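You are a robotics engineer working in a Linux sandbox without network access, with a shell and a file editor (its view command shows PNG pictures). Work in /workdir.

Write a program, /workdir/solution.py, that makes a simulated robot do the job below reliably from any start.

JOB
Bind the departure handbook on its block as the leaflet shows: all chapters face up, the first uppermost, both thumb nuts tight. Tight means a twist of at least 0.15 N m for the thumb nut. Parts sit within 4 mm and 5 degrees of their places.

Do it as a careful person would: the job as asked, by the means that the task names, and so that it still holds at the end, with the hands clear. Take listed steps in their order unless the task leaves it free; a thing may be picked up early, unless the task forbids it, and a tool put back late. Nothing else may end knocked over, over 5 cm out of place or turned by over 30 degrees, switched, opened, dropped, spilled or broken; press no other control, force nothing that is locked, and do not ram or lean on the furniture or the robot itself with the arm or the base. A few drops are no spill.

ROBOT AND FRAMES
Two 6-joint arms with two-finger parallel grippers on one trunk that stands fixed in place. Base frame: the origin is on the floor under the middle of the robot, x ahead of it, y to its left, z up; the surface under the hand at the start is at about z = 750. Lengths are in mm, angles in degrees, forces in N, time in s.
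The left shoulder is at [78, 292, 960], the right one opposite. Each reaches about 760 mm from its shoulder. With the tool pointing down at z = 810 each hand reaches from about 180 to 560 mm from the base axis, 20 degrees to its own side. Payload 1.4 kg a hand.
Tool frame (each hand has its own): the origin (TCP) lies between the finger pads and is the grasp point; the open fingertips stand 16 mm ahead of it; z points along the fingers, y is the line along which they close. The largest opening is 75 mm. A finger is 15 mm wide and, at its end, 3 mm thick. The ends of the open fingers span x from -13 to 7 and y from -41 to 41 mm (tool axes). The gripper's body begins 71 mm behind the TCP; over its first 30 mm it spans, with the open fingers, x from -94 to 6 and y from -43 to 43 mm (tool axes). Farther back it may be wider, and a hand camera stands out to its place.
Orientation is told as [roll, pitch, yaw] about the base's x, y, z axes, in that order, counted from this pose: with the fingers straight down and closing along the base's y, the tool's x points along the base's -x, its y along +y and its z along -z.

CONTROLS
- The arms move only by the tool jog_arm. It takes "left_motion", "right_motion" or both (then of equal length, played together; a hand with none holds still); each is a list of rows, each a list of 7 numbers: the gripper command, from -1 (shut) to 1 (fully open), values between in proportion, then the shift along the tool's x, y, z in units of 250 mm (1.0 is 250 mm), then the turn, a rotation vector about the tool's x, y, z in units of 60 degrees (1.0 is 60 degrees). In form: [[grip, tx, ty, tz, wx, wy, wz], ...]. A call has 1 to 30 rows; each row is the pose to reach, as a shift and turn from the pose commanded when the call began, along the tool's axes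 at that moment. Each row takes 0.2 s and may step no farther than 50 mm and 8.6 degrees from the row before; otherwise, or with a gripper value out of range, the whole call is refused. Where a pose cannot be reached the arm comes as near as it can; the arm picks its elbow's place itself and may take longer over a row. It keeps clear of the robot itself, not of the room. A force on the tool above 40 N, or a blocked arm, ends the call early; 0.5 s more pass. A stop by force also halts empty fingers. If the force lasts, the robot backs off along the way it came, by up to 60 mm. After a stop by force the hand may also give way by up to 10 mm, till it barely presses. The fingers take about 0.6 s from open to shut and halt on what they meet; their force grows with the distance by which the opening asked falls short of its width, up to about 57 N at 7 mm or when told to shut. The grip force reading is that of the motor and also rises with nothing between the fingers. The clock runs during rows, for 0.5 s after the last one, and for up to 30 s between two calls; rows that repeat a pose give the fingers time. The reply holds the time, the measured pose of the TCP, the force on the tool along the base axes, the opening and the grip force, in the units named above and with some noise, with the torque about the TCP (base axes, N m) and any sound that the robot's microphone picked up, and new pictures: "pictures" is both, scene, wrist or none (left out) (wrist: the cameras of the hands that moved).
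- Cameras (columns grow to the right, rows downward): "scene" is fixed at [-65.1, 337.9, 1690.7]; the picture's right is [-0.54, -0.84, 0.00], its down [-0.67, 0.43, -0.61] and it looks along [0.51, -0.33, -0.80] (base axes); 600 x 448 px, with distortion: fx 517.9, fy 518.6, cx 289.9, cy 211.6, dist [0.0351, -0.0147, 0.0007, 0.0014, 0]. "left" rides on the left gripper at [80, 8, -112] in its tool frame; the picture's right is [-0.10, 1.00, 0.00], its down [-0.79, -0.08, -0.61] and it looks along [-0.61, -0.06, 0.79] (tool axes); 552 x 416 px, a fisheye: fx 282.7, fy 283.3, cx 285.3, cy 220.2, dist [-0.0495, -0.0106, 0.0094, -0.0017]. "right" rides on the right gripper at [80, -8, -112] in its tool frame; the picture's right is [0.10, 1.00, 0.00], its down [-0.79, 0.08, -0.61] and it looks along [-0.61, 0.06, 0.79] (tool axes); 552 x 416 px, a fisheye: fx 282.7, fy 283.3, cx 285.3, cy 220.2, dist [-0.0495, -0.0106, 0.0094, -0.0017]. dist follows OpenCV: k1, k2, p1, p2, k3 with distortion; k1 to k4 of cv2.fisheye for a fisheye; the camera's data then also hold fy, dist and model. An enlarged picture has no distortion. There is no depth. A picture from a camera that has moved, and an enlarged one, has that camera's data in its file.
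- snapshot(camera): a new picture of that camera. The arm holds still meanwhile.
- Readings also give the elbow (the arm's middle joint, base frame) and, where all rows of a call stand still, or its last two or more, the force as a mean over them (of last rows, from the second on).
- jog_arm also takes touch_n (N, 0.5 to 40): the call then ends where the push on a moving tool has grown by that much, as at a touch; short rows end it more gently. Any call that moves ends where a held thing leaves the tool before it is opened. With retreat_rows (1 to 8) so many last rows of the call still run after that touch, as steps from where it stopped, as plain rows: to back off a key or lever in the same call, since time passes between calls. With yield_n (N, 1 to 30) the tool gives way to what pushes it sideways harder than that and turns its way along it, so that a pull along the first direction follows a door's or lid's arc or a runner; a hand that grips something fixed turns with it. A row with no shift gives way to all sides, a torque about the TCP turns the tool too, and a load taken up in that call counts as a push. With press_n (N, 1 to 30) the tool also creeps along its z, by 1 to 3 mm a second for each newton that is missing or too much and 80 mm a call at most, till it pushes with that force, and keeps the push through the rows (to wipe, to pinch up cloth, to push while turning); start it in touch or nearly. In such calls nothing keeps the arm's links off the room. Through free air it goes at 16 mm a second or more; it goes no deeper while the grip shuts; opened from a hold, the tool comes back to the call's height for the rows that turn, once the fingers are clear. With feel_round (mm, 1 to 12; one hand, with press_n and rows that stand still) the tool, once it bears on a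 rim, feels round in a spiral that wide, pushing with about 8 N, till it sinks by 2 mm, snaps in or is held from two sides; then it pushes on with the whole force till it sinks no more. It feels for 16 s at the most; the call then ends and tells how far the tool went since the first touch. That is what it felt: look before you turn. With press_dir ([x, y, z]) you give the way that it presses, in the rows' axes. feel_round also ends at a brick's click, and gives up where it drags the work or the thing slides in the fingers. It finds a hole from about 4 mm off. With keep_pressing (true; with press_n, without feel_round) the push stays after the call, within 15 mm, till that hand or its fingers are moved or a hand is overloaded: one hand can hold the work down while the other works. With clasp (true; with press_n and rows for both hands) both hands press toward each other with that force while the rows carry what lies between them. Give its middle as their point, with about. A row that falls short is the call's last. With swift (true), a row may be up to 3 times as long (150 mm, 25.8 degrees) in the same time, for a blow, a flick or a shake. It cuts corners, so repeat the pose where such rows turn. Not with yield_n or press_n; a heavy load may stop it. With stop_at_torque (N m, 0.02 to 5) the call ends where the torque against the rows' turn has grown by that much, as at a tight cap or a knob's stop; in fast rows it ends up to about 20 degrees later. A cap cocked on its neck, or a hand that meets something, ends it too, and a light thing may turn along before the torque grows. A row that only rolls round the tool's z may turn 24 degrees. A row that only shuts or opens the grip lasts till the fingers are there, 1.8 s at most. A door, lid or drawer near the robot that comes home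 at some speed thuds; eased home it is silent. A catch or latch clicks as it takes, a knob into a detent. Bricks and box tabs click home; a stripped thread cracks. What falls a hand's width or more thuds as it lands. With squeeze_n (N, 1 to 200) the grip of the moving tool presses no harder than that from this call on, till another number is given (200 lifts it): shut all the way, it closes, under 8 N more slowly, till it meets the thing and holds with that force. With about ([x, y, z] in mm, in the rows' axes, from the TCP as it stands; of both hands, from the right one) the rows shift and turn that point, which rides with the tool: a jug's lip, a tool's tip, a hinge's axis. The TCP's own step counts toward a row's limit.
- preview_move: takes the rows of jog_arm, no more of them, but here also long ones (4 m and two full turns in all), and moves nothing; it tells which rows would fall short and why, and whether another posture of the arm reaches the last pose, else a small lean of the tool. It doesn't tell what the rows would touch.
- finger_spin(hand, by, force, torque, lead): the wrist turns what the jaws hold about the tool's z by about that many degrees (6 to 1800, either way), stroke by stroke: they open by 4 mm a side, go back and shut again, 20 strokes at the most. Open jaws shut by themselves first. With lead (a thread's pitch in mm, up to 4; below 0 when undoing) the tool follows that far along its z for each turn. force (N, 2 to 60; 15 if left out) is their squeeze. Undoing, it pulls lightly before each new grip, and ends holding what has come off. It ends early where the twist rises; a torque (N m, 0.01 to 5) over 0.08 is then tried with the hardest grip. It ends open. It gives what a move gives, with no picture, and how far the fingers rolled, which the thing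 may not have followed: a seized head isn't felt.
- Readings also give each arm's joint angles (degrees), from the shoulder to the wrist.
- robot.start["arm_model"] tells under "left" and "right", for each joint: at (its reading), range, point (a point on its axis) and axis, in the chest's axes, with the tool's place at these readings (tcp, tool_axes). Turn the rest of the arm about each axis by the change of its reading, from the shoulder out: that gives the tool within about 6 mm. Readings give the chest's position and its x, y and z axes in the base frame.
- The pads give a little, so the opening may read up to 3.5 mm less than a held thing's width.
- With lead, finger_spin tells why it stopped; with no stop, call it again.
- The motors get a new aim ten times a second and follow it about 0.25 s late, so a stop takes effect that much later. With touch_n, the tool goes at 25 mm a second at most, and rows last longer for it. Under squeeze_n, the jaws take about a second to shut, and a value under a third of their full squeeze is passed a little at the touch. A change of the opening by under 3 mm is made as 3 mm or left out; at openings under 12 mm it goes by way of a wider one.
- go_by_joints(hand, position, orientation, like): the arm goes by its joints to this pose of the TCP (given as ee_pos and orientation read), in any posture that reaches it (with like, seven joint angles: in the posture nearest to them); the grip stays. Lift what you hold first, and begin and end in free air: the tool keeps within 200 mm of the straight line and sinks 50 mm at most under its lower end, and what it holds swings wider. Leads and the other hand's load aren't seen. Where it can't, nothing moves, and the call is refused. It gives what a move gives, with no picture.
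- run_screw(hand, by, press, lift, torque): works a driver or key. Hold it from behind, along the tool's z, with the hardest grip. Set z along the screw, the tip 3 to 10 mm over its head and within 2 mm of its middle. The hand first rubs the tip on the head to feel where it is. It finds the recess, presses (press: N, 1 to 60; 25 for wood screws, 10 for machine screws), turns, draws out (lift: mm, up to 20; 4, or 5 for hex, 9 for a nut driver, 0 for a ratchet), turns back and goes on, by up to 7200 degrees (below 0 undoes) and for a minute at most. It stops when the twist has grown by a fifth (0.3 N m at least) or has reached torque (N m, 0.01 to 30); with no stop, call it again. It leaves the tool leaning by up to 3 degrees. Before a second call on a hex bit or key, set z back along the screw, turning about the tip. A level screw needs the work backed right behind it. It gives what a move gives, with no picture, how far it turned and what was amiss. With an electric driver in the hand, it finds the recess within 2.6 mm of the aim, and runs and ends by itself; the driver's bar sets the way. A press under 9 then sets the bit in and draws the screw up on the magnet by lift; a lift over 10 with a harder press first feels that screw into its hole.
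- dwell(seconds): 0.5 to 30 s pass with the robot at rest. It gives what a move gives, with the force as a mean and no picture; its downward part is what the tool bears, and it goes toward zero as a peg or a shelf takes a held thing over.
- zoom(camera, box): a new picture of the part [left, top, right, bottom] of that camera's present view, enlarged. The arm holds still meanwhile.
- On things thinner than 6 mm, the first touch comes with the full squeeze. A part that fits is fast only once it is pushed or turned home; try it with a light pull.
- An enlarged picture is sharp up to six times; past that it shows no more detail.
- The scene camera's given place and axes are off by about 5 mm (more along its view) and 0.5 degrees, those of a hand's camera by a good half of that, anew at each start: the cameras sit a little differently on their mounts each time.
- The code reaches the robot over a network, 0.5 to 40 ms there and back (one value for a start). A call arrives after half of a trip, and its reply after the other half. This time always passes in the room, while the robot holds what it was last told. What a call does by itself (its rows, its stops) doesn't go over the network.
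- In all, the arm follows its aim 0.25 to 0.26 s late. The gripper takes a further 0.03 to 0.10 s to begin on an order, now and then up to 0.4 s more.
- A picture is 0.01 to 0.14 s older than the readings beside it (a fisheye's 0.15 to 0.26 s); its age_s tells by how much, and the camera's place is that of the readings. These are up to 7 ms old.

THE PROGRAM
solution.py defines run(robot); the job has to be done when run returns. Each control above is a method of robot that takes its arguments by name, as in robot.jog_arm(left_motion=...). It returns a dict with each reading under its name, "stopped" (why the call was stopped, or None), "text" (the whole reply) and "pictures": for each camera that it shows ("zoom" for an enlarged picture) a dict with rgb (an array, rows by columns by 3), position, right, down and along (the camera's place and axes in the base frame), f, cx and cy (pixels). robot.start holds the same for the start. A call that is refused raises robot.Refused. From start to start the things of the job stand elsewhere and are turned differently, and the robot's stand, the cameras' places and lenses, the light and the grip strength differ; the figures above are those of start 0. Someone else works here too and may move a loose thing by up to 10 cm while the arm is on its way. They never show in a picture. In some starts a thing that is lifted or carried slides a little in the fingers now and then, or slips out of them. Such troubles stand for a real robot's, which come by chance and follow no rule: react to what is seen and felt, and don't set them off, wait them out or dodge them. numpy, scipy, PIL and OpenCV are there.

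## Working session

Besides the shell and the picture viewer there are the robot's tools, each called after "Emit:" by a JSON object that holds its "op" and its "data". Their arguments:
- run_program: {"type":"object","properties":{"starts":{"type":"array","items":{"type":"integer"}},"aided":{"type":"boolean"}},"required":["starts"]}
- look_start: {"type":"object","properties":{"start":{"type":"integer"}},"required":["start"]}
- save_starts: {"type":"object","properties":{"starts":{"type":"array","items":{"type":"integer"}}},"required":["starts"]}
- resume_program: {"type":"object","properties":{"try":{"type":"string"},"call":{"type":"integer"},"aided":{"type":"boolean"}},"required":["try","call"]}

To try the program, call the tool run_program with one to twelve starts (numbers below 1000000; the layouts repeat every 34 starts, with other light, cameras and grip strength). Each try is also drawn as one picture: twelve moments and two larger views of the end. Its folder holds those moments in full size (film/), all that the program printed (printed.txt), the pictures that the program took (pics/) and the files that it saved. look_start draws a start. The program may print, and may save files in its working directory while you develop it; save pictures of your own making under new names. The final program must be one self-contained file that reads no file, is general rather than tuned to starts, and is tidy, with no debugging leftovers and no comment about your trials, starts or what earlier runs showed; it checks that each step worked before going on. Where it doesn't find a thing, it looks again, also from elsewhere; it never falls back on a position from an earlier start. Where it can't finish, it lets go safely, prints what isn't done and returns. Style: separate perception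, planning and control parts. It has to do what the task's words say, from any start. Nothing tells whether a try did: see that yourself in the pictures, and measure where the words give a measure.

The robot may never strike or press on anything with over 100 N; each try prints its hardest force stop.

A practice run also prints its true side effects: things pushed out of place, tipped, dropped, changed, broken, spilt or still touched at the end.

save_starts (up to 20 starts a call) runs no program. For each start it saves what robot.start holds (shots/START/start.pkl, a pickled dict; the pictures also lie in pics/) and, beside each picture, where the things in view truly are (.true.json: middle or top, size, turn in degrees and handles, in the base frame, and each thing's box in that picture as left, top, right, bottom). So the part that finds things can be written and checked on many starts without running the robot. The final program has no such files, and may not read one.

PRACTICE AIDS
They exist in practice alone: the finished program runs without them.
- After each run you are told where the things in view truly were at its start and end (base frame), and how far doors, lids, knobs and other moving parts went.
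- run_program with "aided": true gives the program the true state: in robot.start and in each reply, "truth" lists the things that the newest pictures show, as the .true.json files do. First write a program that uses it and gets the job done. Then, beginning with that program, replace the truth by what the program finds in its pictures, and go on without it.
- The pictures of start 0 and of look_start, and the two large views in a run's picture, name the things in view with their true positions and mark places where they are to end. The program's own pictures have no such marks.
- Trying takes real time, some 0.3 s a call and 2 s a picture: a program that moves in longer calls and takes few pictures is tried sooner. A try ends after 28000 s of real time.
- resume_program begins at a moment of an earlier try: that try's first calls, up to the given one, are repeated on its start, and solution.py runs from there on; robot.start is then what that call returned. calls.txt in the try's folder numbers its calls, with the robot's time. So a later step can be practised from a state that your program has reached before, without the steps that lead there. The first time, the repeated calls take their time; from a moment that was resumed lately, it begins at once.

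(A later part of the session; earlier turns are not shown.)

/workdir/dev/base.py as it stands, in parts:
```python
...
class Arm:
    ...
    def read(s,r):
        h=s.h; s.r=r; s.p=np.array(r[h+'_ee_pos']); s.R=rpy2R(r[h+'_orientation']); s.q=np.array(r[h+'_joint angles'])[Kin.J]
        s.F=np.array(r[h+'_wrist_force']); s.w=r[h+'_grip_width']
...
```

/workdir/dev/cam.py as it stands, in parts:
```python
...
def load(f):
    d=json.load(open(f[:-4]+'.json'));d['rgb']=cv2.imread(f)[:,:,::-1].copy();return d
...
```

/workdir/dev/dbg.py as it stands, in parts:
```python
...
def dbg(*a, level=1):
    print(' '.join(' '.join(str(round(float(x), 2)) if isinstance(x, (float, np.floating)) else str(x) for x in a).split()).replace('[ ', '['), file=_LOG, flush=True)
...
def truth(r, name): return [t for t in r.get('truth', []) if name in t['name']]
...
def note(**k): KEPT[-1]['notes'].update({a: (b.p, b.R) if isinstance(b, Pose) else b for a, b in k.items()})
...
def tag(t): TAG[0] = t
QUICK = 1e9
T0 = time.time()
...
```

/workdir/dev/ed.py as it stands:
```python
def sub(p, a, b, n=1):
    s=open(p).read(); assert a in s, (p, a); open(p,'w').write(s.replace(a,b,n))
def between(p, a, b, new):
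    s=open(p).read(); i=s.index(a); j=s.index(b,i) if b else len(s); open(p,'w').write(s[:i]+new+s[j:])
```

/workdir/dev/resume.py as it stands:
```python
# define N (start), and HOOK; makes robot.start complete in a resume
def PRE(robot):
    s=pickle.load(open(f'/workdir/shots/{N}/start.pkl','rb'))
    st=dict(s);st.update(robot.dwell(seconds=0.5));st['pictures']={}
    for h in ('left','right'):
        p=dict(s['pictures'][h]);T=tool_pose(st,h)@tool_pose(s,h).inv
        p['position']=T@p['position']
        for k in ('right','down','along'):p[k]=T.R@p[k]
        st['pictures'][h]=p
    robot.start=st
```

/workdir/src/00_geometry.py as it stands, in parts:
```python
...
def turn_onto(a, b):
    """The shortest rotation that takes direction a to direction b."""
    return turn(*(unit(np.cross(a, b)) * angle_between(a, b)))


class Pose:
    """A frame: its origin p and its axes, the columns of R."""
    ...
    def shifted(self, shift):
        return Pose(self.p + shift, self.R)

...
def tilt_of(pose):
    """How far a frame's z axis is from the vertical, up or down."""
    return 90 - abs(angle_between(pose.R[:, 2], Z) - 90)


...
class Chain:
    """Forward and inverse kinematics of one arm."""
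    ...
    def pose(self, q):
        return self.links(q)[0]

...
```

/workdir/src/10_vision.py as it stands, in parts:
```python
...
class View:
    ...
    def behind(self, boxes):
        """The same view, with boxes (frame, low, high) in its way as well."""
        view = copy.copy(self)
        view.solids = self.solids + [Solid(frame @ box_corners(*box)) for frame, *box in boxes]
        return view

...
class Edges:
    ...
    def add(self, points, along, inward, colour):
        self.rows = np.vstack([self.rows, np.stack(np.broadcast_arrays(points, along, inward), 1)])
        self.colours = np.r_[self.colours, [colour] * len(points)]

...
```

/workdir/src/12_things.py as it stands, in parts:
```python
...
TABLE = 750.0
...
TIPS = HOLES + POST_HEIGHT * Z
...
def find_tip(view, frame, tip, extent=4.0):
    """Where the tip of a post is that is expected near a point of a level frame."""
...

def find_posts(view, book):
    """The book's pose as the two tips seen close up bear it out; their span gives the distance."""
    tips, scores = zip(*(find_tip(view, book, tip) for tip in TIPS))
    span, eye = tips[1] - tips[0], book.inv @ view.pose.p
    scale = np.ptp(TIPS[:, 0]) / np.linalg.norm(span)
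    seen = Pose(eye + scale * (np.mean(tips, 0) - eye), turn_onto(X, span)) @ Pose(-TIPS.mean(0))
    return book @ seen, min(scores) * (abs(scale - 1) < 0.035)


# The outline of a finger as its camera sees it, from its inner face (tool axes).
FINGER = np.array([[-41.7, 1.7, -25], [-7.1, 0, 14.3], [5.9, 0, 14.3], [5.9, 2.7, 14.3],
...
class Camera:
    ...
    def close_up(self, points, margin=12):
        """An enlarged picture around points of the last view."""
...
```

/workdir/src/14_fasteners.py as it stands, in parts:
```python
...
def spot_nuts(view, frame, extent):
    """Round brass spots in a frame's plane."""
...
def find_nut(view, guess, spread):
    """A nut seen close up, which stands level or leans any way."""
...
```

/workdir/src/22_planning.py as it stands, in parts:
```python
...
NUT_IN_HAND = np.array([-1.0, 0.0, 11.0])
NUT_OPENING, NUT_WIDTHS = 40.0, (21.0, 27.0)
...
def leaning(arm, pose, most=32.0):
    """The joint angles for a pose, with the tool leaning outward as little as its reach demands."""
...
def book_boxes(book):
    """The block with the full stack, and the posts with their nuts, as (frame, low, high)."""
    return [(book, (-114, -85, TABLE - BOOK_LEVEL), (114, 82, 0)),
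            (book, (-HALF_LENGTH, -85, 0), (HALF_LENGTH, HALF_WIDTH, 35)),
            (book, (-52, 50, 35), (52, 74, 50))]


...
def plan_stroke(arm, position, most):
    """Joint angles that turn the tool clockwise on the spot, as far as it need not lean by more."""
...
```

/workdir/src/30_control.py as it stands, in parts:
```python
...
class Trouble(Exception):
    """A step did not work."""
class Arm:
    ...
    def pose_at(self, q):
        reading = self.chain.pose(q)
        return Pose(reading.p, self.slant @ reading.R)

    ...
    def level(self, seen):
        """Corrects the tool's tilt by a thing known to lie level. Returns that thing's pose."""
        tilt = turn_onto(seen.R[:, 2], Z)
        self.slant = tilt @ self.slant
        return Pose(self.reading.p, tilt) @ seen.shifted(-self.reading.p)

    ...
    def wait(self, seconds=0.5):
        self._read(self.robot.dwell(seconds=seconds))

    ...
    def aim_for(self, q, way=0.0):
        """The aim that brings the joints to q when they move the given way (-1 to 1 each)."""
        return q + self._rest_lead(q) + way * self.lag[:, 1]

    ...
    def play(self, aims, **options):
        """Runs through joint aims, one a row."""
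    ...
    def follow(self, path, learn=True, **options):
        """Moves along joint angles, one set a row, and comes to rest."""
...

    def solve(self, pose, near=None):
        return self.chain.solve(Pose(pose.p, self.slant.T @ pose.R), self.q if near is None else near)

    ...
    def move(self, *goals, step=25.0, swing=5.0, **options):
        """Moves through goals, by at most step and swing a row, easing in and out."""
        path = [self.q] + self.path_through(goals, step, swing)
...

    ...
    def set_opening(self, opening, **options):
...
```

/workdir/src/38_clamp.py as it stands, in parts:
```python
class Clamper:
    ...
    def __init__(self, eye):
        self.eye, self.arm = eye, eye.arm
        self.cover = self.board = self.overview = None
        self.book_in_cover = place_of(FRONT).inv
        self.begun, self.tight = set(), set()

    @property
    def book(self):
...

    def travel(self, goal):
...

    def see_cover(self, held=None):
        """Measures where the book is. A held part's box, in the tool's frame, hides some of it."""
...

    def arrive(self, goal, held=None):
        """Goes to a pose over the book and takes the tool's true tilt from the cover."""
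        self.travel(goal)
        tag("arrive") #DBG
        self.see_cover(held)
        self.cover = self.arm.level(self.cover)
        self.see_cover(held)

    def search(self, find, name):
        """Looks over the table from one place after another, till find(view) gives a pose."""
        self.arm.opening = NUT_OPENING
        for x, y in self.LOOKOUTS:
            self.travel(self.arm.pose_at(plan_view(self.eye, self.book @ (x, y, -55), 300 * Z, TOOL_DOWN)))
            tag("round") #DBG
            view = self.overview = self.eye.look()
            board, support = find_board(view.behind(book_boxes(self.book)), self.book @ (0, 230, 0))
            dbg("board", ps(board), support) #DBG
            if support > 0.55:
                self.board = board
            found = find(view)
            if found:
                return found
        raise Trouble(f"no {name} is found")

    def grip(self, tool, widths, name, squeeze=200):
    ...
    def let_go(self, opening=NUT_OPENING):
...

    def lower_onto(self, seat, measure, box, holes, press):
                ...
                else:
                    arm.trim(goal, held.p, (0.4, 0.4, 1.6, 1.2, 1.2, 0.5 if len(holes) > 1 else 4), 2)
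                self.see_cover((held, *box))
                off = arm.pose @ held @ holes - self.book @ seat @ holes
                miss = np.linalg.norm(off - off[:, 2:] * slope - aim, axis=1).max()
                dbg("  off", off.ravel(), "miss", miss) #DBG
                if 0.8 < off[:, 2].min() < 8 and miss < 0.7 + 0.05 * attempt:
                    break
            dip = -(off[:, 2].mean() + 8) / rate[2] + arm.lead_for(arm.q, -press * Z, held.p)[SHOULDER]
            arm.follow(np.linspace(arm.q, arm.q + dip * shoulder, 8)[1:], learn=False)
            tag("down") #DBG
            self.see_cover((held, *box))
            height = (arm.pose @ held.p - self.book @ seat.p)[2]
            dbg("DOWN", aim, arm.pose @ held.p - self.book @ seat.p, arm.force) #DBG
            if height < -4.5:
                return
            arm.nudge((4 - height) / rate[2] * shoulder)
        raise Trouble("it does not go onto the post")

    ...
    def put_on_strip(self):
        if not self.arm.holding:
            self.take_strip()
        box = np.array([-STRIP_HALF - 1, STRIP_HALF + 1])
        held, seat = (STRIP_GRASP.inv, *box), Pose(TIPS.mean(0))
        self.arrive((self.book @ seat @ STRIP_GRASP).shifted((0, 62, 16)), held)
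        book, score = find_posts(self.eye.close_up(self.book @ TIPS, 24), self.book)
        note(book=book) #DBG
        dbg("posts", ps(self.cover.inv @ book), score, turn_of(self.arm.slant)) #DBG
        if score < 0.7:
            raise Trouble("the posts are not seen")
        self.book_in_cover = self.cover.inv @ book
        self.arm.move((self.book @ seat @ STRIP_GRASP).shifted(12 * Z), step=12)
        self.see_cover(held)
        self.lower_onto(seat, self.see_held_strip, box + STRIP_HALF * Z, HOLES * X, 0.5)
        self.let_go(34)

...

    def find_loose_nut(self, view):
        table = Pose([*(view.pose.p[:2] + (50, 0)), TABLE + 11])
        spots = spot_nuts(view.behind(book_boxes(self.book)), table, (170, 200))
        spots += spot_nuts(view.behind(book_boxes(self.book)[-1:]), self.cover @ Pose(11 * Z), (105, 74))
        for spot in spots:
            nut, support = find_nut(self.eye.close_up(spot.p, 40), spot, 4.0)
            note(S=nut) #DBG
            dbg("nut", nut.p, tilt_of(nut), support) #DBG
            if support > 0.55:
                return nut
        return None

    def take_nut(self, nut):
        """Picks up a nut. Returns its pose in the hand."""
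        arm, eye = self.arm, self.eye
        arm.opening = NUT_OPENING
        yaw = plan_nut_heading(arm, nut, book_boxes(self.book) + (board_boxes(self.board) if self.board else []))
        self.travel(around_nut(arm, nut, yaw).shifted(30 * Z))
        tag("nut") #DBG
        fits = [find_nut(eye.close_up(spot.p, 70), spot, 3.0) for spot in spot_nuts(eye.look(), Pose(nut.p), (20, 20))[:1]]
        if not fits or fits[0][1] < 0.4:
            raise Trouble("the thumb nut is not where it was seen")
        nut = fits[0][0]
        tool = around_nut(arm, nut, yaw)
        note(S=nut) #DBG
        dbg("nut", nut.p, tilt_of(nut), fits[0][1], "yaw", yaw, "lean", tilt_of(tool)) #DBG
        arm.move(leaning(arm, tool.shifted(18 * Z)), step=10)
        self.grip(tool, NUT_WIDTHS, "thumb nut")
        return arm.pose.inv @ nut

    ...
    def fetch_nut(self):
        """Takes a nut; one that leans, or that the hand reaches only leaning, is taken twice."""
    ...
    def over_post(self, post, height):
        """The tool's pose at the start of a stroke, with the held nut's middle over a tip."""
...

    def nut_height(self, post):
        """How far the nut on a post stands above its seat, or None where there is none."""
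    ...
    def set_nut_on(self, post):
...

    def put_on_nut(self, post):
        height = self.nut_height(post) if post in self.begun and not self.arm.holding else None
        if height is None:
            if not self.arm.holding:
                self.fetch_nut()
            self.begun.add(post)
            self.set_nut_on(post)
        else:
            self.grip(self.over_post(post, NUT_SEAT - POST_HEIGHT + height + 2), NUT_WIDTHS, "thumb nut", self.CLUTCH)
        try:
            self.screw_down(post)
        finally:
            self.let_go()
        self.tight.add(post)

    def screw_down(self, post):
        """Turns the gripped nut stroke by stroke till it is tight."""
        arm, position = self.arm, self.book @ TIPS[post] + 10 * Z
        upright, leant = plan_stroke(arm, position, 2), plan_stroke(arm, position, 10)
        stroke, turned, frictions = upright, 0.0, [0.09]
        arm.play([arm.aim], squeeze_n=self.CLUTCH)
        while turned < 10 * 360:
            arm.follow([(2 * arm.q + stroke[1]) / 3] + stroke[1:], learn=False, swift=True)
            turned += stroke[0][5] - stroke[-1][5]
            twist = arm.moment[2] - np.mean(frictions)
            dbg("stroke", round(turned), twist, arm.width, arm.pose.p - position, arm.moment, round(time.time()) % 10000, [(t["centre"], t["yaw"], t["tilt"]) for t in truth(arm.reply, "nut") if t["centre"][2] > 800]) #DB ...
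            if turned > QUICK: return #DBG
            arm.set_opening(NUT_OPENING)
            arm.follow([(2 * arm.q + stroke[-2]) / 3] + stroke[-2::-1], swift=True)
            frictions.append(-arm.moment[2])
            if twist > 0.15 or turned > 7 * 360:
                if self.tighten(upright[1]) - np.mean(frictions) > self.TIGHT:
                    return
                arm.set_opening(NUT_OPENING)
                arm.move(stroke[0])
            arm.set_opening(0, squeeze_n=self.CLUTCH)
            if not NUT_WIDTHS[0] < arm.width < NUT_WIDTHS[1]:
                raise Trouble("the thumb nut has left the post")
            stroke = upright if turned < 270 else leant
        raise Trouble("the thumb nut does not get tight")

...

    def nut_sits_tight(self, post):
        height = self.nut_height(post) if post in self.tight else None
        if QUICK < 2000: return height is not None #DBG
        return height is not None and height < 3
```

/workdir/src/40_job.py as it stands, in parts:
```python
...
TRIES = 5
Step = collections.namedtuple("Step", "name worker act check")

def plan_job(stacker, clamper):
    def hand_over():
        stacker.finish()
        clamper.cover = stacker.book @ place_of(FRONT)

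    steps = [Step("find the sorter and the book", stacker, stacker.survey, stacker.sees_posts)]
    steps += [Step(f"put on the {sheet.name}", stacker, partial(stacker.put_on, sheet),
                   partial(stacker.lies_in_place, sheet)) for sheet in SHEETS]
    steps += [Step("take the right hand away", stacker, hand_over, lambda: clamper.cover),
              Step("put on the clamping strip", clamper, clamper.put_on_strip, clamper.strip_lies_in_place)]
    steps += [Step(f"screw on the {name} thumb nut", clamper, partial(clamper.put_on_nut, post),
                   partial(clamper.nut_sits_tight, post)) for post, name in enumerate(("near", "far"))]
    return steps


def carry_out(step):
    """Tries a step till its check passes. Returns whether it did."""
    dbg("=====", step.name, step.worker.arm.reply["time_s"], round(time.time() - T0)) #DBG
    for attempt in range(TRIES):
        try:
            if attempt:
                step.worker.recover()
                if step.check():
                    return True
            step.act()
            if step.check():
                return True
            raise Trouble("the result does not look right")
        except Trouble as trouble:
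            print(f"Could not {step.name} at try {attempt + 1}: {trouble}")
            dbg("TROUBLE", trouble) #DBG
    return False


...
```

Emit:
{"op": "resume_program", "data": {"try": "013_start3", "call": 243, "aided": true}}

```text
start 3: the program ran to its end; ended at 676 s after 188 calls; force stops 0; side effects: none; picture: runs/025_start3/film.png
truly, at the start (base frame, mm): daily life chapter middle [397.0, -349.0, 835.0], turned 122.0 degrees; enrolment chapter middle [418.0, -230.0, 835.0], turned 111.0 degrees; insurance chapter middle [386.0, -408.0, 835.0], turned 97.0 degrees; bank chapter middle [407.0, -290.0, 835.0], turned 80.0 degrees; housing chapter middle [423.0, -201.0, 835.0], turned 63.0 degrees; flight chapter middle [392.0, -378.0, 835.0], turned 49.0 degrees; visa chapter middle [412.0, -260.0, 835.0], turned 38.0 degrees; front cover middle [402.0, -319.0, 830.0], turned 80.0 degrees; clamping strip middle [429.0, 274.0, 772.0], turned -95.0 degrees; thumb nut middle [352.0, 379.0, 757.0], turned -149.0 degrees; thumb nut middle [497.0, 376.0, 757.0], turned -158.0 degrees; back cover middle [408.0, 119.0, 835.0], turned -90.0 degrees; binding block middle [408.0, 120.0, 782.0], turned -90.0 degrees; chapter sorter middle [405.0, -305.0, 778.0], turned -100.0 degrees; fastener board middle [431.0, 299.0, 760.0], turned -95.0 degrees
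truly, at the end (base frame, mm): daily life chapter middle [426.0, 99.0, 815.0], turned -63.0 degrees; enrolment chapter middle [426.0, 98.0, 819.0], turned -63.0 degrees; insurance chapter middle [426.0, 98.0, 823.0], turned -63.0 degrees; bank chapter middle [426.0, 98.0, 827.0], turned -63.0 degrees; housing chapter middle [426.0, 99.0, 831.0], turned -63.0 degrees; flight chapter middle [426.0, 99.0, 835.0], turned -63.0 degrees; visa chapter middle [426.0, 98.0, 839.0], turned -63.0 degrees; front cover middle [423.0, 103.0, 843.0], turned -63.0 degrees; clamping strip middle [396.0, 159.0, 846.0], turned -61.0 degrees; thumb nut middle [431.0, 178.0, 859.0], turned 174.0 degrees; thumb nut middle [360.0, 140.0, 859.0], turned 178.0 degrees; chapter sorter middle [405.0, -305.0, 778.0], turned -100.0 degrees; fastener board middle [431.0, 299.0, 760.0], turned -95.0 degrees; back cover middle [425.0, 104.0, 835.0], turned -62.0 degrees; binding block middle [424.0, 105.0, 782.0], turned -62.0 degrees
Could not screw on the far thumb nut at try 1: the result does not look right
Could not screw on the far thumb nut at try 2: the thumb nut is not where it was seen
Could not screw on the far thumb nut at try 3: the thumb nut is not where it was seen
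Could not screw on the far thumb nut at try 4: the thumb nut is not where it was seen
Could not screw on the far thumb nut at try 5: the thumb nut is not where it was seen
Not done: screw on the far thumb nut
```

```bash
cd /workdir; grep -v -E "^trim|^spots" runs/025_start3/log.txt | cut -c1-210 | head -90
```

```text
===== take the right hand away 406.7 561
===== put on the clamping strip 405.9 565
board [433.9 299.2 756. ] [-0. -0.2 -5.3] 0.93
strip [431.5 274.1 771.6] [-0. -0.7 -5.2] 0.98
strip [431. 274.2 770.9] [-0. -0.7 -5. ] 0.99
shut 16.9 [-0.7 1. -0.9] [-0.2 -0.2 -0.3]
arrive cover [409. 117.3 840.8] [0.5 -0.7 -0.4] 0.87
arrive cover [408.3 116.9 841.9] [-0. 0. -0.4] 0.86
posts [-0. 1.9 -28. ] [0. -0. 0.2] 1.26 [-0.83 -1.2 0.01]
arrive cover [407.6 118.1 842.3] [-0.4 -0.1 -0.5] 0.94
held [1.7 0.2 0.6] [-0. -0.4 0.1] 0.83
align cover [408.7 118.6 842.4] [-0.8 -0.1 -0.5] 0.94
off [-0.83 0.79 5.82 -0.83 1.17 5.68] miss 2.79
align cover [408.8 119.1 842.9] [-0.6 -0.3 -0.5] 0.9
off [0.17 0.01 1.32 0.17 0.37 0.71] miss 0.43
align cover [408. 116.8 843.2] [-0.3 -0.3 -0.4] 0.94
off [1.13 2.41 2.81 1.13 2.23 2.75] miss 2.67
align cover [408.5 116.6 845.1] [-1. -0.4 -0.5] 0.8
off [0.42 -0.38 3.25 0.42 -0.21 2.99] miss 0.42
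down cover [407.5 118.1 842.1] [-0.7 -0. -0.6] 0.81
DOWN [0. 0. 0.] [-0.22 -1.23 -4.43] [-4.4 2.1 0.4]
held [2. 0.5 -0.4] [-0.1 0.4 0.2] 0.91
align cover [408.2 118. 843. ] [-0.8 -0.3 -0.6] 0.81
off [0.12 -0.63 3.09 0.11 -0.54 1.55] miss 0.78
align cover [408.2 118.5 842.8] [-0.8 -0.3 -0.6] 0.81
off [0.56 -0.96 5.14 0.56 -0.79 4.06] miss 0.94
align cover [408.1 118.5 842.2] [-0.7 -0.2 -0.6] 0.82
off [0.84 -0.45 5.27 0.84 -0.28 4.25] miss 0.53
down cover [407.5 118.2 841.8] [-0.6 -0.1 -0.6] 0.82
DOWN [0. 0. 0.] [-0.77 -0.82 -5.47] [-3.5 1.7 0.8]
arrive cover [408.4 117.9 842.6] [-0.1 -0.4 -0.4] 0.69
arrive cover [408. 118. 842.5] [0.1 -0. -0.4] 0.68
strip lies [-0.3 -0.9 1.7] [-0. -0.1 0.5] 0.9
===== screw on the near thumb nut 465.8 680
board [430.7 297.3 755.4] [-0.3 0.1 -5. ] 0.98
nut [493.34 373.98 759.22] 1.37 0.96
nut [496.47 374.97 757.12] 1.49 0.97 yaw 72.94 lean 0.0
shut 23.8 [1.1 0.3 -1.4] [-0.1 -0.2 0.3]
arrive cover [406.2 117.9 840.9] [-0.3 0.8 -0.7] 1.0
arrive cover [406.9 118.2 841. ] [0. 0. -0.7] 0.99
held [-2.89 0.4 12.5 ] 1.34 0.88
align cover [407.4 117.4 841.3] [-0.2 -0.1 -0.7] 0.99
off [1.64 0.87 5.91] miss 1.27
align cover [406.5 118. 841.2] [-0.1 0.1 -0.7] 0.99
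off [1.95 -0.78 3.94] miss 1.01
align cover [406.5 117.9 841. ] [-0.1 0. -0.8] 0.99
off [1.66 -0.06 6.15] miss 0.35
down cover [406.2 118.1 840.5] [-0. 0.1 -0.8] 0.99
DOWN [0. 0. 0.] [-0.05 0.31 -0.72] [-7.3 2.3 7.6]
held [-3. 0.37 12.82] 1.43 0.84
align cover [406.5 118.1 841. ] [-0.1 0.1 -0.7] 0.99
off [1.07 -0.56 4.2 ] miss 0.31
down cover [405.8 118.9 840.7] [0.2 0.2 -0.7] 0.99
DOWN [0. 0. 0.] [0.02 -1.77 -7.94] [-4.7 1.2 2.7]
stroke 216 -0.01 24.1 [3.96 1.86 2.82] [-0.25 -0.12 0.08] 5950 [([368.0, 181.0, 859.0], -6.0, 0)]
stroke 432 0.04 23.8 [4.36 2.66 0.22] [-0.26 -0.12 0.13] 5981 [([367.0, 181.0, 859.0], 150.0, 0)]
arrive cover [408. 120.5 841. ] [0. 0. -0.1] 0.84
arrive cover [408. 120.7 841. ] [0.1 0. -0.1] 0.97
seated [0.4 -2.1 2.9] [1.7 -0.4 -0. ] 0.89
===== screw on the far thumb nut 531.1 822
board [432.7 300. 755.6] [-0.2 -0.4 -5. ] 0.99
nut [352.43 378.74 761.74] 1.26 0.92
nut [351.69 379.09 757.3 ] 1.75 0.98 yaw 84.08 lean 0.0
shut 23.6 [-1.8 -0.6 -1.2] [0.3 0.1 -0.5]
arrive cover [406.5 117.8 839.9] [-0.1 -0.4 -0.3] 0.98
arrive cover [406. 118. 840.1] [-0. -0. -0.3] 0.98
held [-0.65 0.33 13.25] 2.02 0.9
align cover [405.7 117.4 840.5] [-0.1 -0.1 -0.4] 0.98
off [4.42 4.45 6.18] miss 5.6
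align cover [405.8 118.5 840.5] [0.2 -0.1 -0.5] 0.99
off [0.88 -0.66 3.39] miss 0.55
down cover [405.2 118.5 840.3] [0.1 0.1 -0.4] 0.97
DOWN [0. 0. 0.] [1.31 -1.34 -7.14] [-5.1 1.5 2.9]
stroke 219 0.02 24.0 [3.38 1.7 3.09] [-0.22 -0.14 0.11] 6073 [([447.0, 181.0, 859.0], -5.0, 0), ([367.0, 181.0, 859.0], 150.0, 0)]
stroke 437 0.01 24.3 [-10.92 0.4 -2.51] [-0.22 -0.12 0.12] 6115 [([431.0, 178.0, 859.0], 174.0, 0), ([360.0, 140.0, 859.0], 178.0, 0)]
arrive cover [434.3 87.5 839.3] [1. -0.3 28.4] 0.67
arrive cover [435.1 84.5 841.6] [-0.8 0.3 27.9] 0.74
seated [0.1 -0. -1.6] [-0.1 -0.5 0. ] 0.11
TROUBLE the result does not look right
arrive cover [433.9 83.8 841.2] [-0.9 0.3 27.5] 0.71
arrive cover [433.9 84.8 840. ] [-0. 0. 27.5] 0.72
seated [0.5 -0.1 9.3] [0.3 0.3 -0. ] 0.12
arrive cover [433.3 84.5 841.2] [-0.2 0.1 27.4] 0.72
arrive cover [433.3 84.8 840.9] [0. -0. 27.4] 0.72
seated [-0.5 0.1 3.8] [-0.2 -0.2 0. ] 0.12
board [433.4 302.6 754.5] [0.1 -0.1 -4.9] 0.97
nut [408.93 39.03 853.96] 41.0 0.68
TROUBLE the thumb nut is not where it was seen
arrive cover [434.9 85.6 840.7] [0.1 -0.1 27.8] 0.71
arrive cover [434.7 85.4 840.8] [0.1 0.1 27.7] 0.71
```

View /workdir/runs/025_start3/film.png

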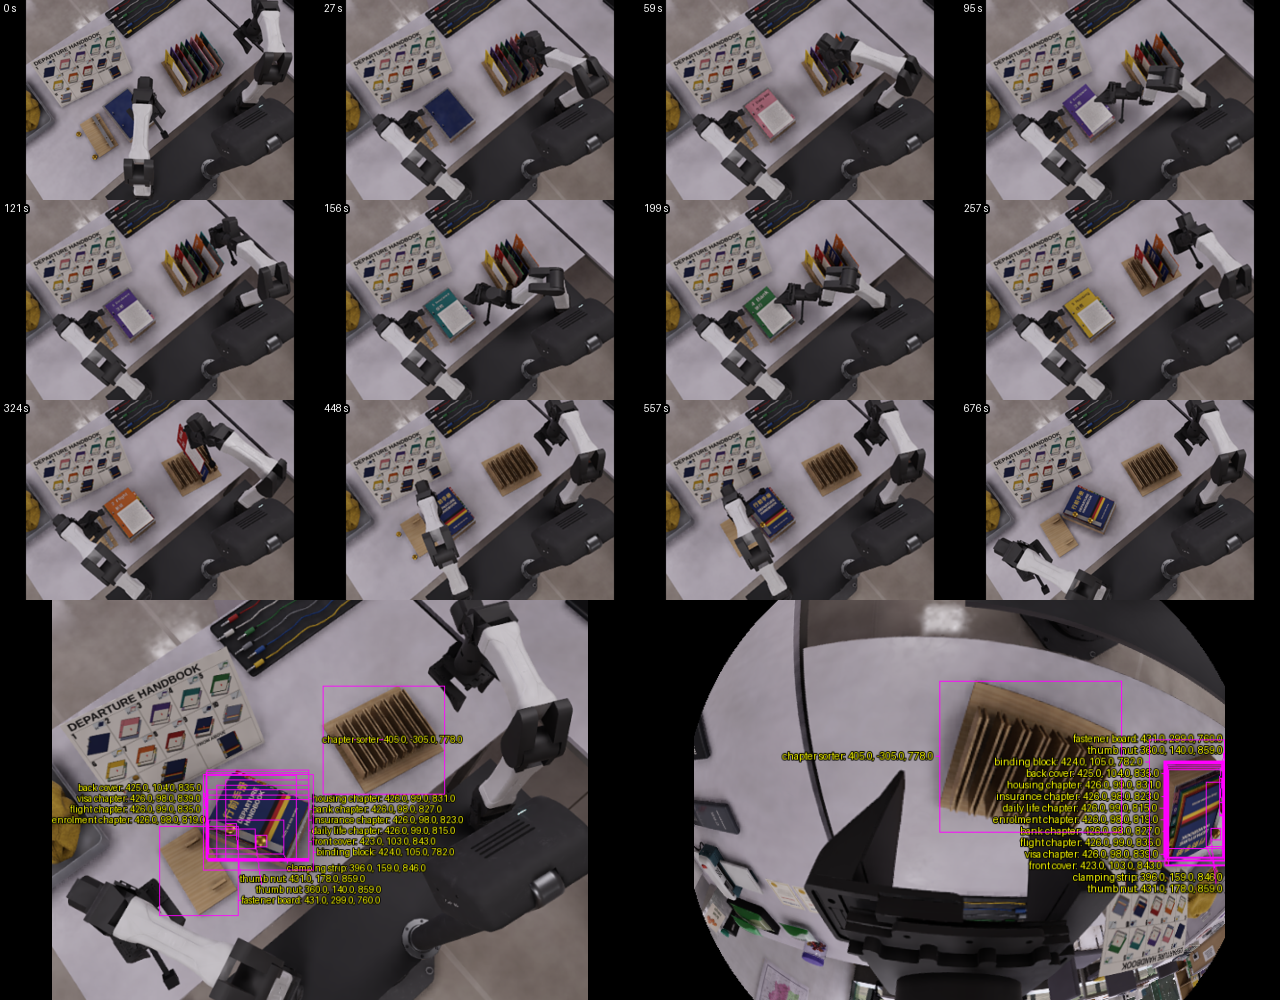

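```bash
cd /workdir && cat > dev/t12.py <<'EOF'
exec(open('/workdir/dev/lib.py').read())
run=sys.argv[1];n=int(run.split('start')[1])%34
P=pickle.load(open(f'runs/{run}/plays.pkl','rb'));ch=Chain(pickle.load(open(f'shots/{n}/start.pkl','rb')),'left')
big=[i for i,p in enumerate(P) if p[0]=='left' and np.ptp(p[1][:,5])>150 and len(p[1])<20]
print(big)
for i in eval(sys.argv[2]):
    h,a,q,k=P[i];print(i,h,'end',q,ch.pose(q).p)
    for r in a[:12]:
        if len(a)>5 or r is a[0]:print('   ',r.round(1),ch.pose(r).p.round(1))
EOF
python3 dev/t12.py 025_start3 'range(big[3],big[5]+1)' | cut -c1-150; awk '$2>556 && $2<590' runs/025_start3/calls.txt | tr '\n' ';'
```

```text
[40, 42, 44, 61, 63, 65]
61 left end [  22.57   30.08   91.4    59.24   90.03 -108.33] [448.87 183.72 871.4 ]
    [10.9 34.  86.3 60.9 89.2 96.7] [453.6 177.  867.3]
    [10.6 35.1 85.3 60.2 89.  84.9] [452.1 178.6 865. ]
    [11.9 38.8 79.3 63.8 89.6 62.5] [445.1 177.5 864.5]
    [13.3 42.  73.9 65.9 89.2 40.9] [444.6 176.8 864.5]
    [15.2 44.2 70.1 67.5 88.9 19.8] [444.4 176.6 864.3]
    [17.4 45.  68.8 68.  88.9 -1. ] [444.5 177.  863.9]
    [ 19.5  41.8  72.   66.1  88.8 -21.9] [445.4 177.  872.2]
    [ 21.4  39.6  75.7  64.6  88.8 -43. ] [445.7 177.  872. ]
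    [ 22.8  36.4  81.1  62.4  89.  -64.6] [446.2 177.5 872. ]
    [ 23.4  32.7  87.1  60.2  89.4 -86.9] [446.9 178.3 872.4]
    [  22.5   29.    92.8   58.1   90.  -110.3] [449.  183.8 872.9]
    [  22.5   29.    92.8   58.1   90.  -110.3] [449.  183.8 872.9]
62 left end [  22.63   30.16   91.61   59.18   90.01 -108.97] [448.17 183.32 870.  ]
63 left end [ 11.86  30.4   92.35  59.56  89.68 107.86] [438.97 176.52 865.4 ]
    [  23.2   32.6   88.8   60.2   88.9 -100.4] [447.3 177.9 864.8]
    [ 23.4  35.   85.2  61.5  88.7 -85. ] [445.  176.9 863.6]
    [ 22.2  38.8  79.3  63.8  90.1 -62.7] [447.4 184.8 864.4]
    [ 20.8  42.   73.9  65.9  90.6 -41. ] [447.3 185.7 864.4]
    [ 18.9  44.2  70.1  67.5  90.9 -20. ] [447.3 186.1 864.2]
    [16.7 45.  68.8 68.  90.9  0.9] [447.2 185.7 863.9]
    [14.5 41.9 72.  66.1 90.9 21.7] [447.9 185.2 872.2]
    [12.6 39.6 75.7 64.6 91.  42.8] [448.1 185.  872. ]
    [11.3 36.4 81.1 62.4 90.8 64.4] [448.3 184.3 872.1]
    [10.6 32.7 87.1 60.2 90.4 86.8] [448.4 183.3 872.4]
    [ 11.6  29.   92.8  58.1  89.8 110.1] [447.  177.5 873. ]
    [ 11.6  29.   92.8  58.1  89.8 110.1] [447.  177.5 873. ]
64 left end [ 11.91  30.46  92.3   61.03  89.38 108.31] [433.17 176.63 865.4 ]
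65 left end [  22.76   30.09   92.36   60.86   88.11 -107.56] [434.57 182.43 865.8 ]
    [ 10.9  32.8  89.   61.   90.6 100.3] [444.4 183.5 863.3]
    [10.2 35.  85.  61.3 91.  85.4] [451.3 187.7 864.9]
    [11.4 38.7 79.  63.5 89.6 63. ] [449.  180.6 865.6]
    [12.8 42.  73.6 65.7 89.2 41.4] [448.4 179.7 865.5]
    [14.7 44.2 69.9 67.2 88.9 20.3] [448.  179.4 865.2]
    [16.8 45.  68.5 67.8 88.9 -0.6] [447.9 179.7 864.9]
    [ 19.   41.7  71.6  65.8  88.8 -21.4] [449.5 179.4 874.2]
    [ 20.9  39.5  75.4  64.2  88.8 -42.5] [449.8 179.4 874.1]
    [ 22.3  36.2  80.7  62.1  89.  -64.1] [450.3 180.  874.3]
    [ 22.9  32.5  86.7  59.8  89.4 -86.5] [451.  180.9 874.8]
    [  22.    28.8   92.4   57.8   90.  -109.8] [452.9 185.6 875.5]
    [  22.    28.8   92.4   57.8   90.  -109.8] [452.9 185.6 875.5]
346 557.0 s jog_arm;347 557.1 s snapshot;348 558.7 s jog_arm;349 560.2 s jog_arm;350 560.3 s snapshot;351 562.7 s jog_arm;352 562.7 s snapshot;353 564.1 s jog_arm;354 567.3 s jog_arm;355 568.6 s jog_arm;356 571.8 s jog_arm;357 573.1 s jog_arm;358 576.3 s jog_arm;359 577.6 s jog_arm;360 579.8 s jog_arm;361 586.4 s jog_arm;362 588.7 s jog_arm;363 588.8 s snapshot;364 589.0 s snapshot;365 589.2 s zoom;
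```

```bash
cd /workdir && python3 - <<'EOF'
exec(open('/workdir/dev/ed.py').read())
p='src/38_clamp.py'
between(p,'    def arrive(','    def search(','''    def arrive(self, goal, held=None):
        """Goes to a pose over the book and takes the tool's true tilt from the cover."""
        over_book = self.book.inv @ goal.p
        self.travel(goal)
        tag("arrive") #DBG
        self.see_cover(held)
        self.cover = self.arm.level(self.cover)
        if np.linalg.norm(self.book @ over_book - goal.p) > 7:
            self.travel(Pose(self.book @ over_book, goal.R))
        self.see_cover(held)

''')
sub(p,'self.book @ TIPS, 24), self.book)','self.book @ TIPS, 24), self.book, by_span=False)')
sub(p,'off[:, 2].mean() + 8)','off[:, 2].mean() + 9)')
sub(p,'height < -4.5','height < -3.5')
between(p,'    def find_loose_nut','    def take_nut','''    def find_loose_nut(self, view):
        """A nut on the table or the board or, seen from right over the book, on its cover."""
        table = Pose([*(view.pose.p[:2] + (50, 0)), TABLE + 11])
        planes = [(book_boxes(self.book), table, (170, 200), 0.55)]
        if np.hypot(*(view.pose.p - self.cover.p)[:2]) < 150:
            planes.append((book_boxes(self.book)[-1:], self.cover @ Pose(11 * Z), (105, 74), 0.75))
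        for boxes, plane, extent, enough in planes:
            for spot in spot_nuts(view.behind(boxes), plane, extent):
                nut, support = find_nut(self.eye.close_up(spot.p, 40), spot, 4.0)
                note(S=nut) #DBG
                dbg("nut", nut.p, tilt_of(nut), support) #DBG
                if support > enough:
                    return nut
        return None

''')
between(p,'    def put_on_nut','    def nut_sits_tight','''    def put_on_nut(self, post):
        if post in self.begun and not self.arm.holding and self.nut_height(post) is not None:
            self.grip_on(post, self.CLUTCH)
        else:
            if not self.arm.holding:
                self.fetch_nut()
            self.begun.add(post)
            self.set_nut_on(post)
        try:
            self.screw_down(post)
        finally:
            if self.arm.holding:
                self.let_go()
        self.tight.add(post)

    def grip_on(self, post, squeeze):
        self.grip(self.over_post(post, -1.5), NUT_WIDTHS, "thumb nut", squeeze)

    def screw_down(self, post):
        """Turns the gripped nut stroke by stroke till it is tight."""
        arm, turned = self.arm, 0.0
        arm.play([arm.aim], squeeze_n=self.CLUTCH)
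        while turned < 10 * 360:
            stroke = plan_stroke(arm, self.book @ TIPS[post] + 10 * Z, 2 if turned < 180 else 10)
            arm.swing(stroke[1:], learn=False)
            turned += stroke[0][5] - stroke[-1][5]
            twist = arm.moment[2] - np.mean(self.frictions)
            dbg("stroke", round(turned), twist, arm.width, arm.pose.p - self.book @ TIPS[post], arm.moment, round(time.time() - T0), [(t["centre"], t["yaw"], t["tilt"]) for t in truth(arm.reply, "nut") if t["centre"][2] > 800]) #DBG
            if turned > QUICK: return #DBG
            arm.set_opening(NUT_OPENING)
            arm.swing(plan_back_stroke(arm, stroke))
            self.frictions.append(-arm.moment[2])
            tag("stroke") #DBG
            self.see_cover()
            if (twist > 0.15 or turned > 7 * 360) and self.tighten(post):
                return
            self.grip_on(post, self.CLUTCH)
        raise Trouble("the thumb nut does not get tight")

    def tighten(self, post):
        """Twists a nut on by a little with the hardest grip. Returns whether it is tight."""
        arm = self.arm
        self.grip_on(post, 200)
        try:
            arm.move(plan_stroke(arm, arm.pose @ (NUT_IN_HAND * X), 10)[1], swing=4, learn=False)
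            arm.wait()
            dbg("tighten", arm.moment, np.mean(self.frictions), (arm.aim - arm.aim_for(arm.q)).round(1), [(t["centre"], t["yaw"], t["tilt"]) for t in truth(arm.reply, "nut") if t["centre"][2] > 800]) #DBG
            return arm.moment[2] - np.mean(self.frictions) > self.TIGHT
        finally:
            self.let_go()

    def retighten(self):
        """Tightening one nut presses the stack together and may ease the other."""
        if QUICK < 2000: return #DBG
        for post in range(len(TIPS)):
            self.arrive(self.over_post(post, 32))
            if not any(self.tighten(post) for _ in range(12)):
                raise Trouble("a thumb nut does not stay tight")

''')
sub(p,'        self.begun, self.tight = set(), set()\n','        self.begun, self.tight = set(), set()\n        self.frictions = [0.09]    # N m that the wrist reads when it turns freely\n')
p='src/30_control.py'
sub(p,'    def solve(self, pose, near=None):','''    def swing(self, path, learn=True):
        """Follows long rows, with a short one to begin."""
        self.follow([(2 * self.q + path[0]) / 3, *path], learn, swift=True)

    def solve(self, pose, near=None):''')
p='src/22_planning.py'
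s=open(p).read().rstrip('\n')+'''


def plan_back_stroke(arm, stroke):
    """The way back from a stroke, lifted so that the fingertips pass over the nut and the strip."""
    back = [leaning(arm, arm.pose_at(q).shifted(18 * Z)) for q in stroke[::-1]]
    return back[:1] + back


''';open(p,'w').write(s)
p='src/12_things.py'
between(p,'def find_posts(','# The outline of a finger','''def find_posts(view, book, by_span=True):
    """The book's pose as the two tips seen close up bear it out; their span may give the distance."""
    tips, scores = zip(*(find_tip(view, book, tip) for tip in TIPS))
    span, middle = tips[1] - tips[0], np.mean(tips, 0)
    farther = np.ptp(TIPS[:, 0]) / np.linalg.norm(span) - 1
    if by_span:
        middle += farther * (middle - book.inv @ view.pose.p)
    seen = Pose(middle, turn_onto(X, span)) @ Pose(-TIPS.mean(0))
    return book @ seen, min(scores) * (abs(farther) < 0.035)


''')
p='src/40_job.py'
sub(p,'''    return steps
''','''    return steps + [Step("try both thumb nuts again", clamper, clamper.retighten)]
''')
sub(p,'"name worker act check")','"name worker act check", defaults=[None])')
sub(p,'hand_over, lambda: clamper.cover)','hand_over)')
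sub(p,'''                if step.check():
                    return True
            step.act()
            if step.check():''','''                if step.check and step.check():
                    return True
            step.act()
            if not step.check or step.check():''')
EOF
./build.sh
```

```text
1852 solution.py
```

Emit:
{"op": "run_program", "data": {"starts": [33], "aided": true}}

```text
start 33: the program ran to its end; ended at 717 s after 409 calls; force stops 0; side effects: none; picture: runs/026_start33/film.png
truly, at the start (base frame, mm): daily life chapter middle [529.0, -338.0, 835.0], turned 142.0 degrees; enrolment chapter middle [509.0, -220.0, 835.0], turned 131.0 degrees; insurance chapter middle [540.0, -397.0, 835.0], turned 116.0 degrees; bank chapter middle [519.0, -279.0, 835.0], turned 100.0 degrees; housing chapter middle [504.0, -190.0, 835.0], turned 83.0 degrees; flight chapter middle [535.0, -368.0, 835.0], turned 69.0 degrees; visa chapter middle [514.0, -249.0, 835.0], turned 58.0 degrees; front cover middle [524.0, -308.0, 830.0], turned 100.0 degrees; clamping strip middle [549.0, 292.0, 772.0], turned -101.0 degrees; thumb nut middle [549.0, 332.0, 765.0], turned 7.0 degrees; thumb nut middle [623.0, 367.0, 762.0], turned -78.0 degrees; fastener board middle [554.0, 317.0, 760.0], turned -101.0 degrees; chapter sorter middle [522.0, -294.0, 778.0], turned -80.0 degrees; back cover middle [508.0, 119.0, 835.0], turned -90.0 degrees
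truly, at the end (base frame, mm): daily life chapter middle [506.0, 113.0, 815.0], turned -91.0 degrees; enrolment chapter middle [506.0, 113.0, 819.0], turned -91.0 degrees; insurance chapter middle [506.0, 113.0, 823.0], turned -91.0 degrees; bank chapter middle [506.0, 114.0, 827.0], turned -91.0 degrees; housing chapter middle [507.0, 114.0, 831.0], turned -91.0 degrees; flight chapter middle [506.0, 113.0, 835.0], turned -91.0 degrees; visa chapter middle [506.0, 113.0, 839.0], turned -91.0 degrees; front cover middle [506.0, 118.0, 843.0], turned -91.0 degrees; clamping strip middle [508.0, 180.0, 846.0], turned -90.0 degrees; thumb nut middle [549.0, 332.0, 765.0], turned 7.0 degrees; thumb nut middle [468.0, 181.0, 855.0], turned -41.0 degrees; chapter sorter middle [522.0, -294.0, 778.0], turned -80.0 degrees; fastener board middle [554.0, 317.0, 760.0], turned -101.0 degrees; back cover middle [508.0, 118.0, 835.0], turned -90.0 degrees; binding block middle [508.0, 120.0, 782.0], turned -90.0 degrees
Could not screw on the near thumb nut at try 1: the left arm was stopped: stopped in row 13 (left hand): the held thing left the tool; the commanded pose is now the measured one
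Could not screw on the near thumb nut at try 2: the left arm was stopped: stopped in row 12 (left hand): the held thing left the tool; the commanded pose is now the measured one
Could not screw on the near thumb nut at try 3: the left arm was stopped: stopped in row 11 (left hand): the held thing left the tool; the commanded pose is now the measured one
Could not screw on the near thumb nut at try 4: the left arm was stopped: stopped in row 12 (left hand): the held thing left the tool; the commanded pose is now the measured one
Could not screw on the near thumb nut at try 5: the left arm was stopped: stopped in row 10 (left hand): the held thing left the tool; the commanded pose is now the measured one
Not done: screw on the near thumb nut; screw on the far thumb nut; try both thumb nuts again
```

```bash
cd /workdir; grep -E "=====|lies" runs/026_start33/log.txt | cut -c1-80 | paste - - | cut -c1-170; sed -n '/clamping strip/,$p' runs/026_start33/log.txt | grep -v -E "^trim|^spots|^align cover|^arrive" | cut -c1-170 | head -90
```

```text
===== find the sorter and the book 1.6 1	===== put on the daily life chapter 5.8 19
lies [-1.3 -1.6 -1. ] [0.3 0.1 -0.2] 0.88	===== put on the enrolment chapter 60.1 81
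lies [-1.9 -1.1 -0.4] [-0.5 0.2 -0.3] 0.97	===== put on the insurance chapter 111.8 156
lies [-1.7 -0.6 0.6] [-0.2 1. -0.7] 1.0	===== put on the bank chapter 154.9 224
lies [-1.8 -0.6 -0.2] [-0.5 0.7 -0.9] 0.97	===== put on the housing chapter 198.2 289
lies [-1.8 -0.4 -0.1] [-0. -0. -0.7] 0.99	===== put on the flight chapter 241.7 364
lies [-1.9 0. 2.2] [0. 0.2 -0.9] 0.85	===== put on the visa chapter 285.7 439
lies [-2. -0.3 1. ] [-0.5 0.3 -1. ] 0.9	===== put on the front cover 335.2 536
lies [-2.2 -0.3 0.4] [0.2 -0.2 -0.9] 0.91	===== take the right hand away 377.9 636
===== put on the clamping strip 17.1 640	strip lies [0.1 -0.4 2.5] [-0. 0.2 0.8] 0.95
===== screw on the near thumb nut 431.3 756	
===== put on the clamping strip 17.1 640
board [552.1 314.8 756.3] [0.3 1. -14.9] 0.84
strip [545.8 290.9 771.9] [0.3 1.1 -14.8] 0.98
strip [551. 289.7 772.4] [0.3 1.5 -14.7] 0.96
shut 16.8 [-1.3 0.7 -1.9] [0.2 -0.5 -0.2]
posts [1.1 -0.1 -29.5] [0. 0. 0.4] 1.31 [-1.5 1.69 -0.02]
held [1.9 -0. 0.2] [-0.1 0.6 0. ] 1.0
off [-0.7 -1.02 7.56 -0.69 -0.88 7.15] miss 2.23
off [-2.63 0.42 1.99 -2.66 0.06 0.97] miss 3.06
off [0.59 0.19 1.76 0.6 0.33 1.95] miss 0.49
down cover [503.4 115.5 843.8] [-0.9 0. -4.3] 0.94
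DOWN [0. 0. 0.] [-0.48 0.57 -6.46] [-7.1 2.2 -0.4]
strip lies [0.1 -0.4 2.5] [-0. 0.2 0.8] 0.95
===== screw on the near thumb nut 431.3 756
board [556.6 317.7 756.5] [0.3 0.4 -14.7] 0.95
nut [626.56 363.7 762.2 ] 27.62 0.7
nut [627.7 378.55 764.83] 25.74 0.55 yaw 58.16 lean 14.5
shut 23.7 [1.4 -1.5 -1.3] [0. 0.2 0.1]
nut [490.77 349.32 765.41] 2.21 0.94 yaw 53.67 lean 0.0
shut 23.9 [-1.8 0.3 -2.5] [0.2 0.1 -0.2]
held [0.23 0.14 13.75] 3.57 0.8
off [1.74 -1.33 7.88] miss 0.99
off [1.69 -0.53 3.89] miss 0.94
off [0.79 -0.6 3.69] miss 0.44
down cover [499.5 111.3 842.7] [-0.1 0.2 -4.5] 0.97
DOWN [0. 0. 0.] [-0.53 -0.45 -6.36] [-8.3 1.1 3.4]
stroke 219 0.03 24.2 [5.76 -2.05 17.27] [-0.22 -0.09 0.12] 894 [([467.0, 180.0, 859.0], 103.0, 0)]
stroke cover [503.4 110.4 845.2] [-0.1 -0.3 -3.5] 0.72
shut 24.6 [-0.7 0.8 -1.6] [-0.4 0.1 -0.5]
stroke 438 0.01 24.4 [4.49 0.58 13.17] [-0.07 -0.2 0.09] 929 [([468.0, 180.0, 859.0], -121.0, 0)]
stroke cover [503. 111.3 845.2] [-0.1 -0.3 -3.9] 0.75
shut 24.6 [-0.5 0.7 -1.6] [-0.3 0. -0.6]
stroke 657 0.02 24.4 [4.61 -0.76 12.47] [-0.13 -0.12 0.11] 963 [([468.0, 181.0, 858.0], 12.0, 0)]
stroke cover [503.6 111.7 845. ] [-0.1 -0.4 -3.7] 0.74
shut 24.6 [-1.4 1.6 2.2] [-0.5 -0.1 -0.1]
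stroke 876 0.02 24.4 [3.11 -1.93 9.65] [-0.08 -0.2 0.1 ] 1002 [([468.0, 181.0, 858.0], 149.0, 0)]
stroke cover [503.7 111.4 845.3] [-0.1 -0.4 -3.7] 0.74
shut 24.6 [-0.7 2. 2.7] [-0.8 -0.1 -0.1]
stroke 1095 0.02 24.2 [2.49 -2.2 9.11] [-0.11 -0.16 0.1 ] 1039 [([468.0, 181.0, 857.0], -76.0, 0)]
stroke cover [502.4 112.2 844.4] [-0.1 -0.2 -3.8] 0.76
shut 24.4 [-1.2 0.8 -0.5] [-0.2 0.2 -0.3]
stroke 1314 -0.01 24.2 [4.28 -1.74 11.57] [-0.14 -0.13 0.06] 1071 [([468.0, 181.0, 857.0], 62.0, 0)]
stroke cover [503.3 111.7 845.1] [-0.1 -0.3 -3.7] 0.74
shut 24.4 [-0.9 1.5 -1.4] [-0.2 0.2 -0.2]
stroke 1533 0.01 24.2 [3.71 -1.3 12.47] [-0.11 -0.16 0.08] 1104 [([468.0, 181.0, 856.0], -161.0, 0)]
stroke cover [502.8 110.4 845.1] [0. -0.3 -3.9] 0.91
shut 23.9 [-1.8 0.7 -2.5] [-0.2 0.2 -0.3]
stroke 1752 0.04 23.7 [4.45 -0.23 13.29] [-0.02 -0.24 0.11] 1141 [([468.0, 181.0, 856.0], -22.0, 0)]
stroke cover [503.2 110. 845.1] [-0.1 -0.3 -3.9] 0.77
shut 24.2 [-2. 1. 0.2] [-0.4 -0.1 -0. ]
stroke 1971 0.08 23.9 [3.63 -0.63 11.6 ] [-0.07 -0.24 0.15] 1178 [([468.0, 180.0, 856.0], 115.0, 0)]
stroke cover [503.8 109.5 845.1] [-0.1 -0.4 -3.9] 0.74
shut 23.9 [-0.4 1.3 -1.4] [-0.3 0.1 0. ]
REPLY 614.5 stopped in row 13 (left hand): the held thing left the tool; the commanded pose is now the measured one
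TROUBLE the left arm was stopped: stopped in row 13 (left hand): the held thing left the tool; the commanded pose is now the measured one
seated [-0.1 -1.2 1.4] [1.8 -0. -0. ] 0.89
shut 24.2 [-0.5 0.5 -1.1] [-0.1 0.1 0.1]
REPLY 639.6 stopped in row 12 (left hand): the held thing left the tool; the commanded pose is now the measured one
TROUBLE the left arm was stopped: stopped in row 12 (left hand): the held thing left the tool; the commanded pose is now the measured one
seated [-0.1 -0.9 1.6] [1.7 -0.1 -0. ] 0.89
shut 24.4 [0.6 0.2 -2.2] [-0. 0.1 -0.2]
REPLY 662.1 stopped in row 11 (left hand): the held thing left the tool; the commanded pose is now the measured one
TROUBLE the left arm was stopped: stopped in row 11 (left hand): the held thing left the tool; the commanded pose is now the measured one
seated [-0.2 -0.7 1.3] [1.7 0. -0. ] 0.83
shut 24.4 [0.3 -0.1 -0.5] [-0.1 0.1 -0.2]
REPLY 684.0 stopped in row 12 (left hand): the held thing left the tool; the commanded pose is now the measured one
TROUBLE the left arm was stopped: stopped in row 12 (left hand): the held thing left the tool; the commanded pose is now the measured one
seated [-0.2 -0.7 1.9] [1.6 -0. -0. ] 0.88
shut 24.4 [0.5 -0.3 -1.1] [-0. 0.3 0.2]
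REPLY 708.3 stopped in row 10 (left hand): the held thing left the tool; the commanded pose is now the measured one
TROUBLE the left arm was stopped: stopped in row 10 (left hand): the held thing left the tool; the commanded pose is now the measured one
```

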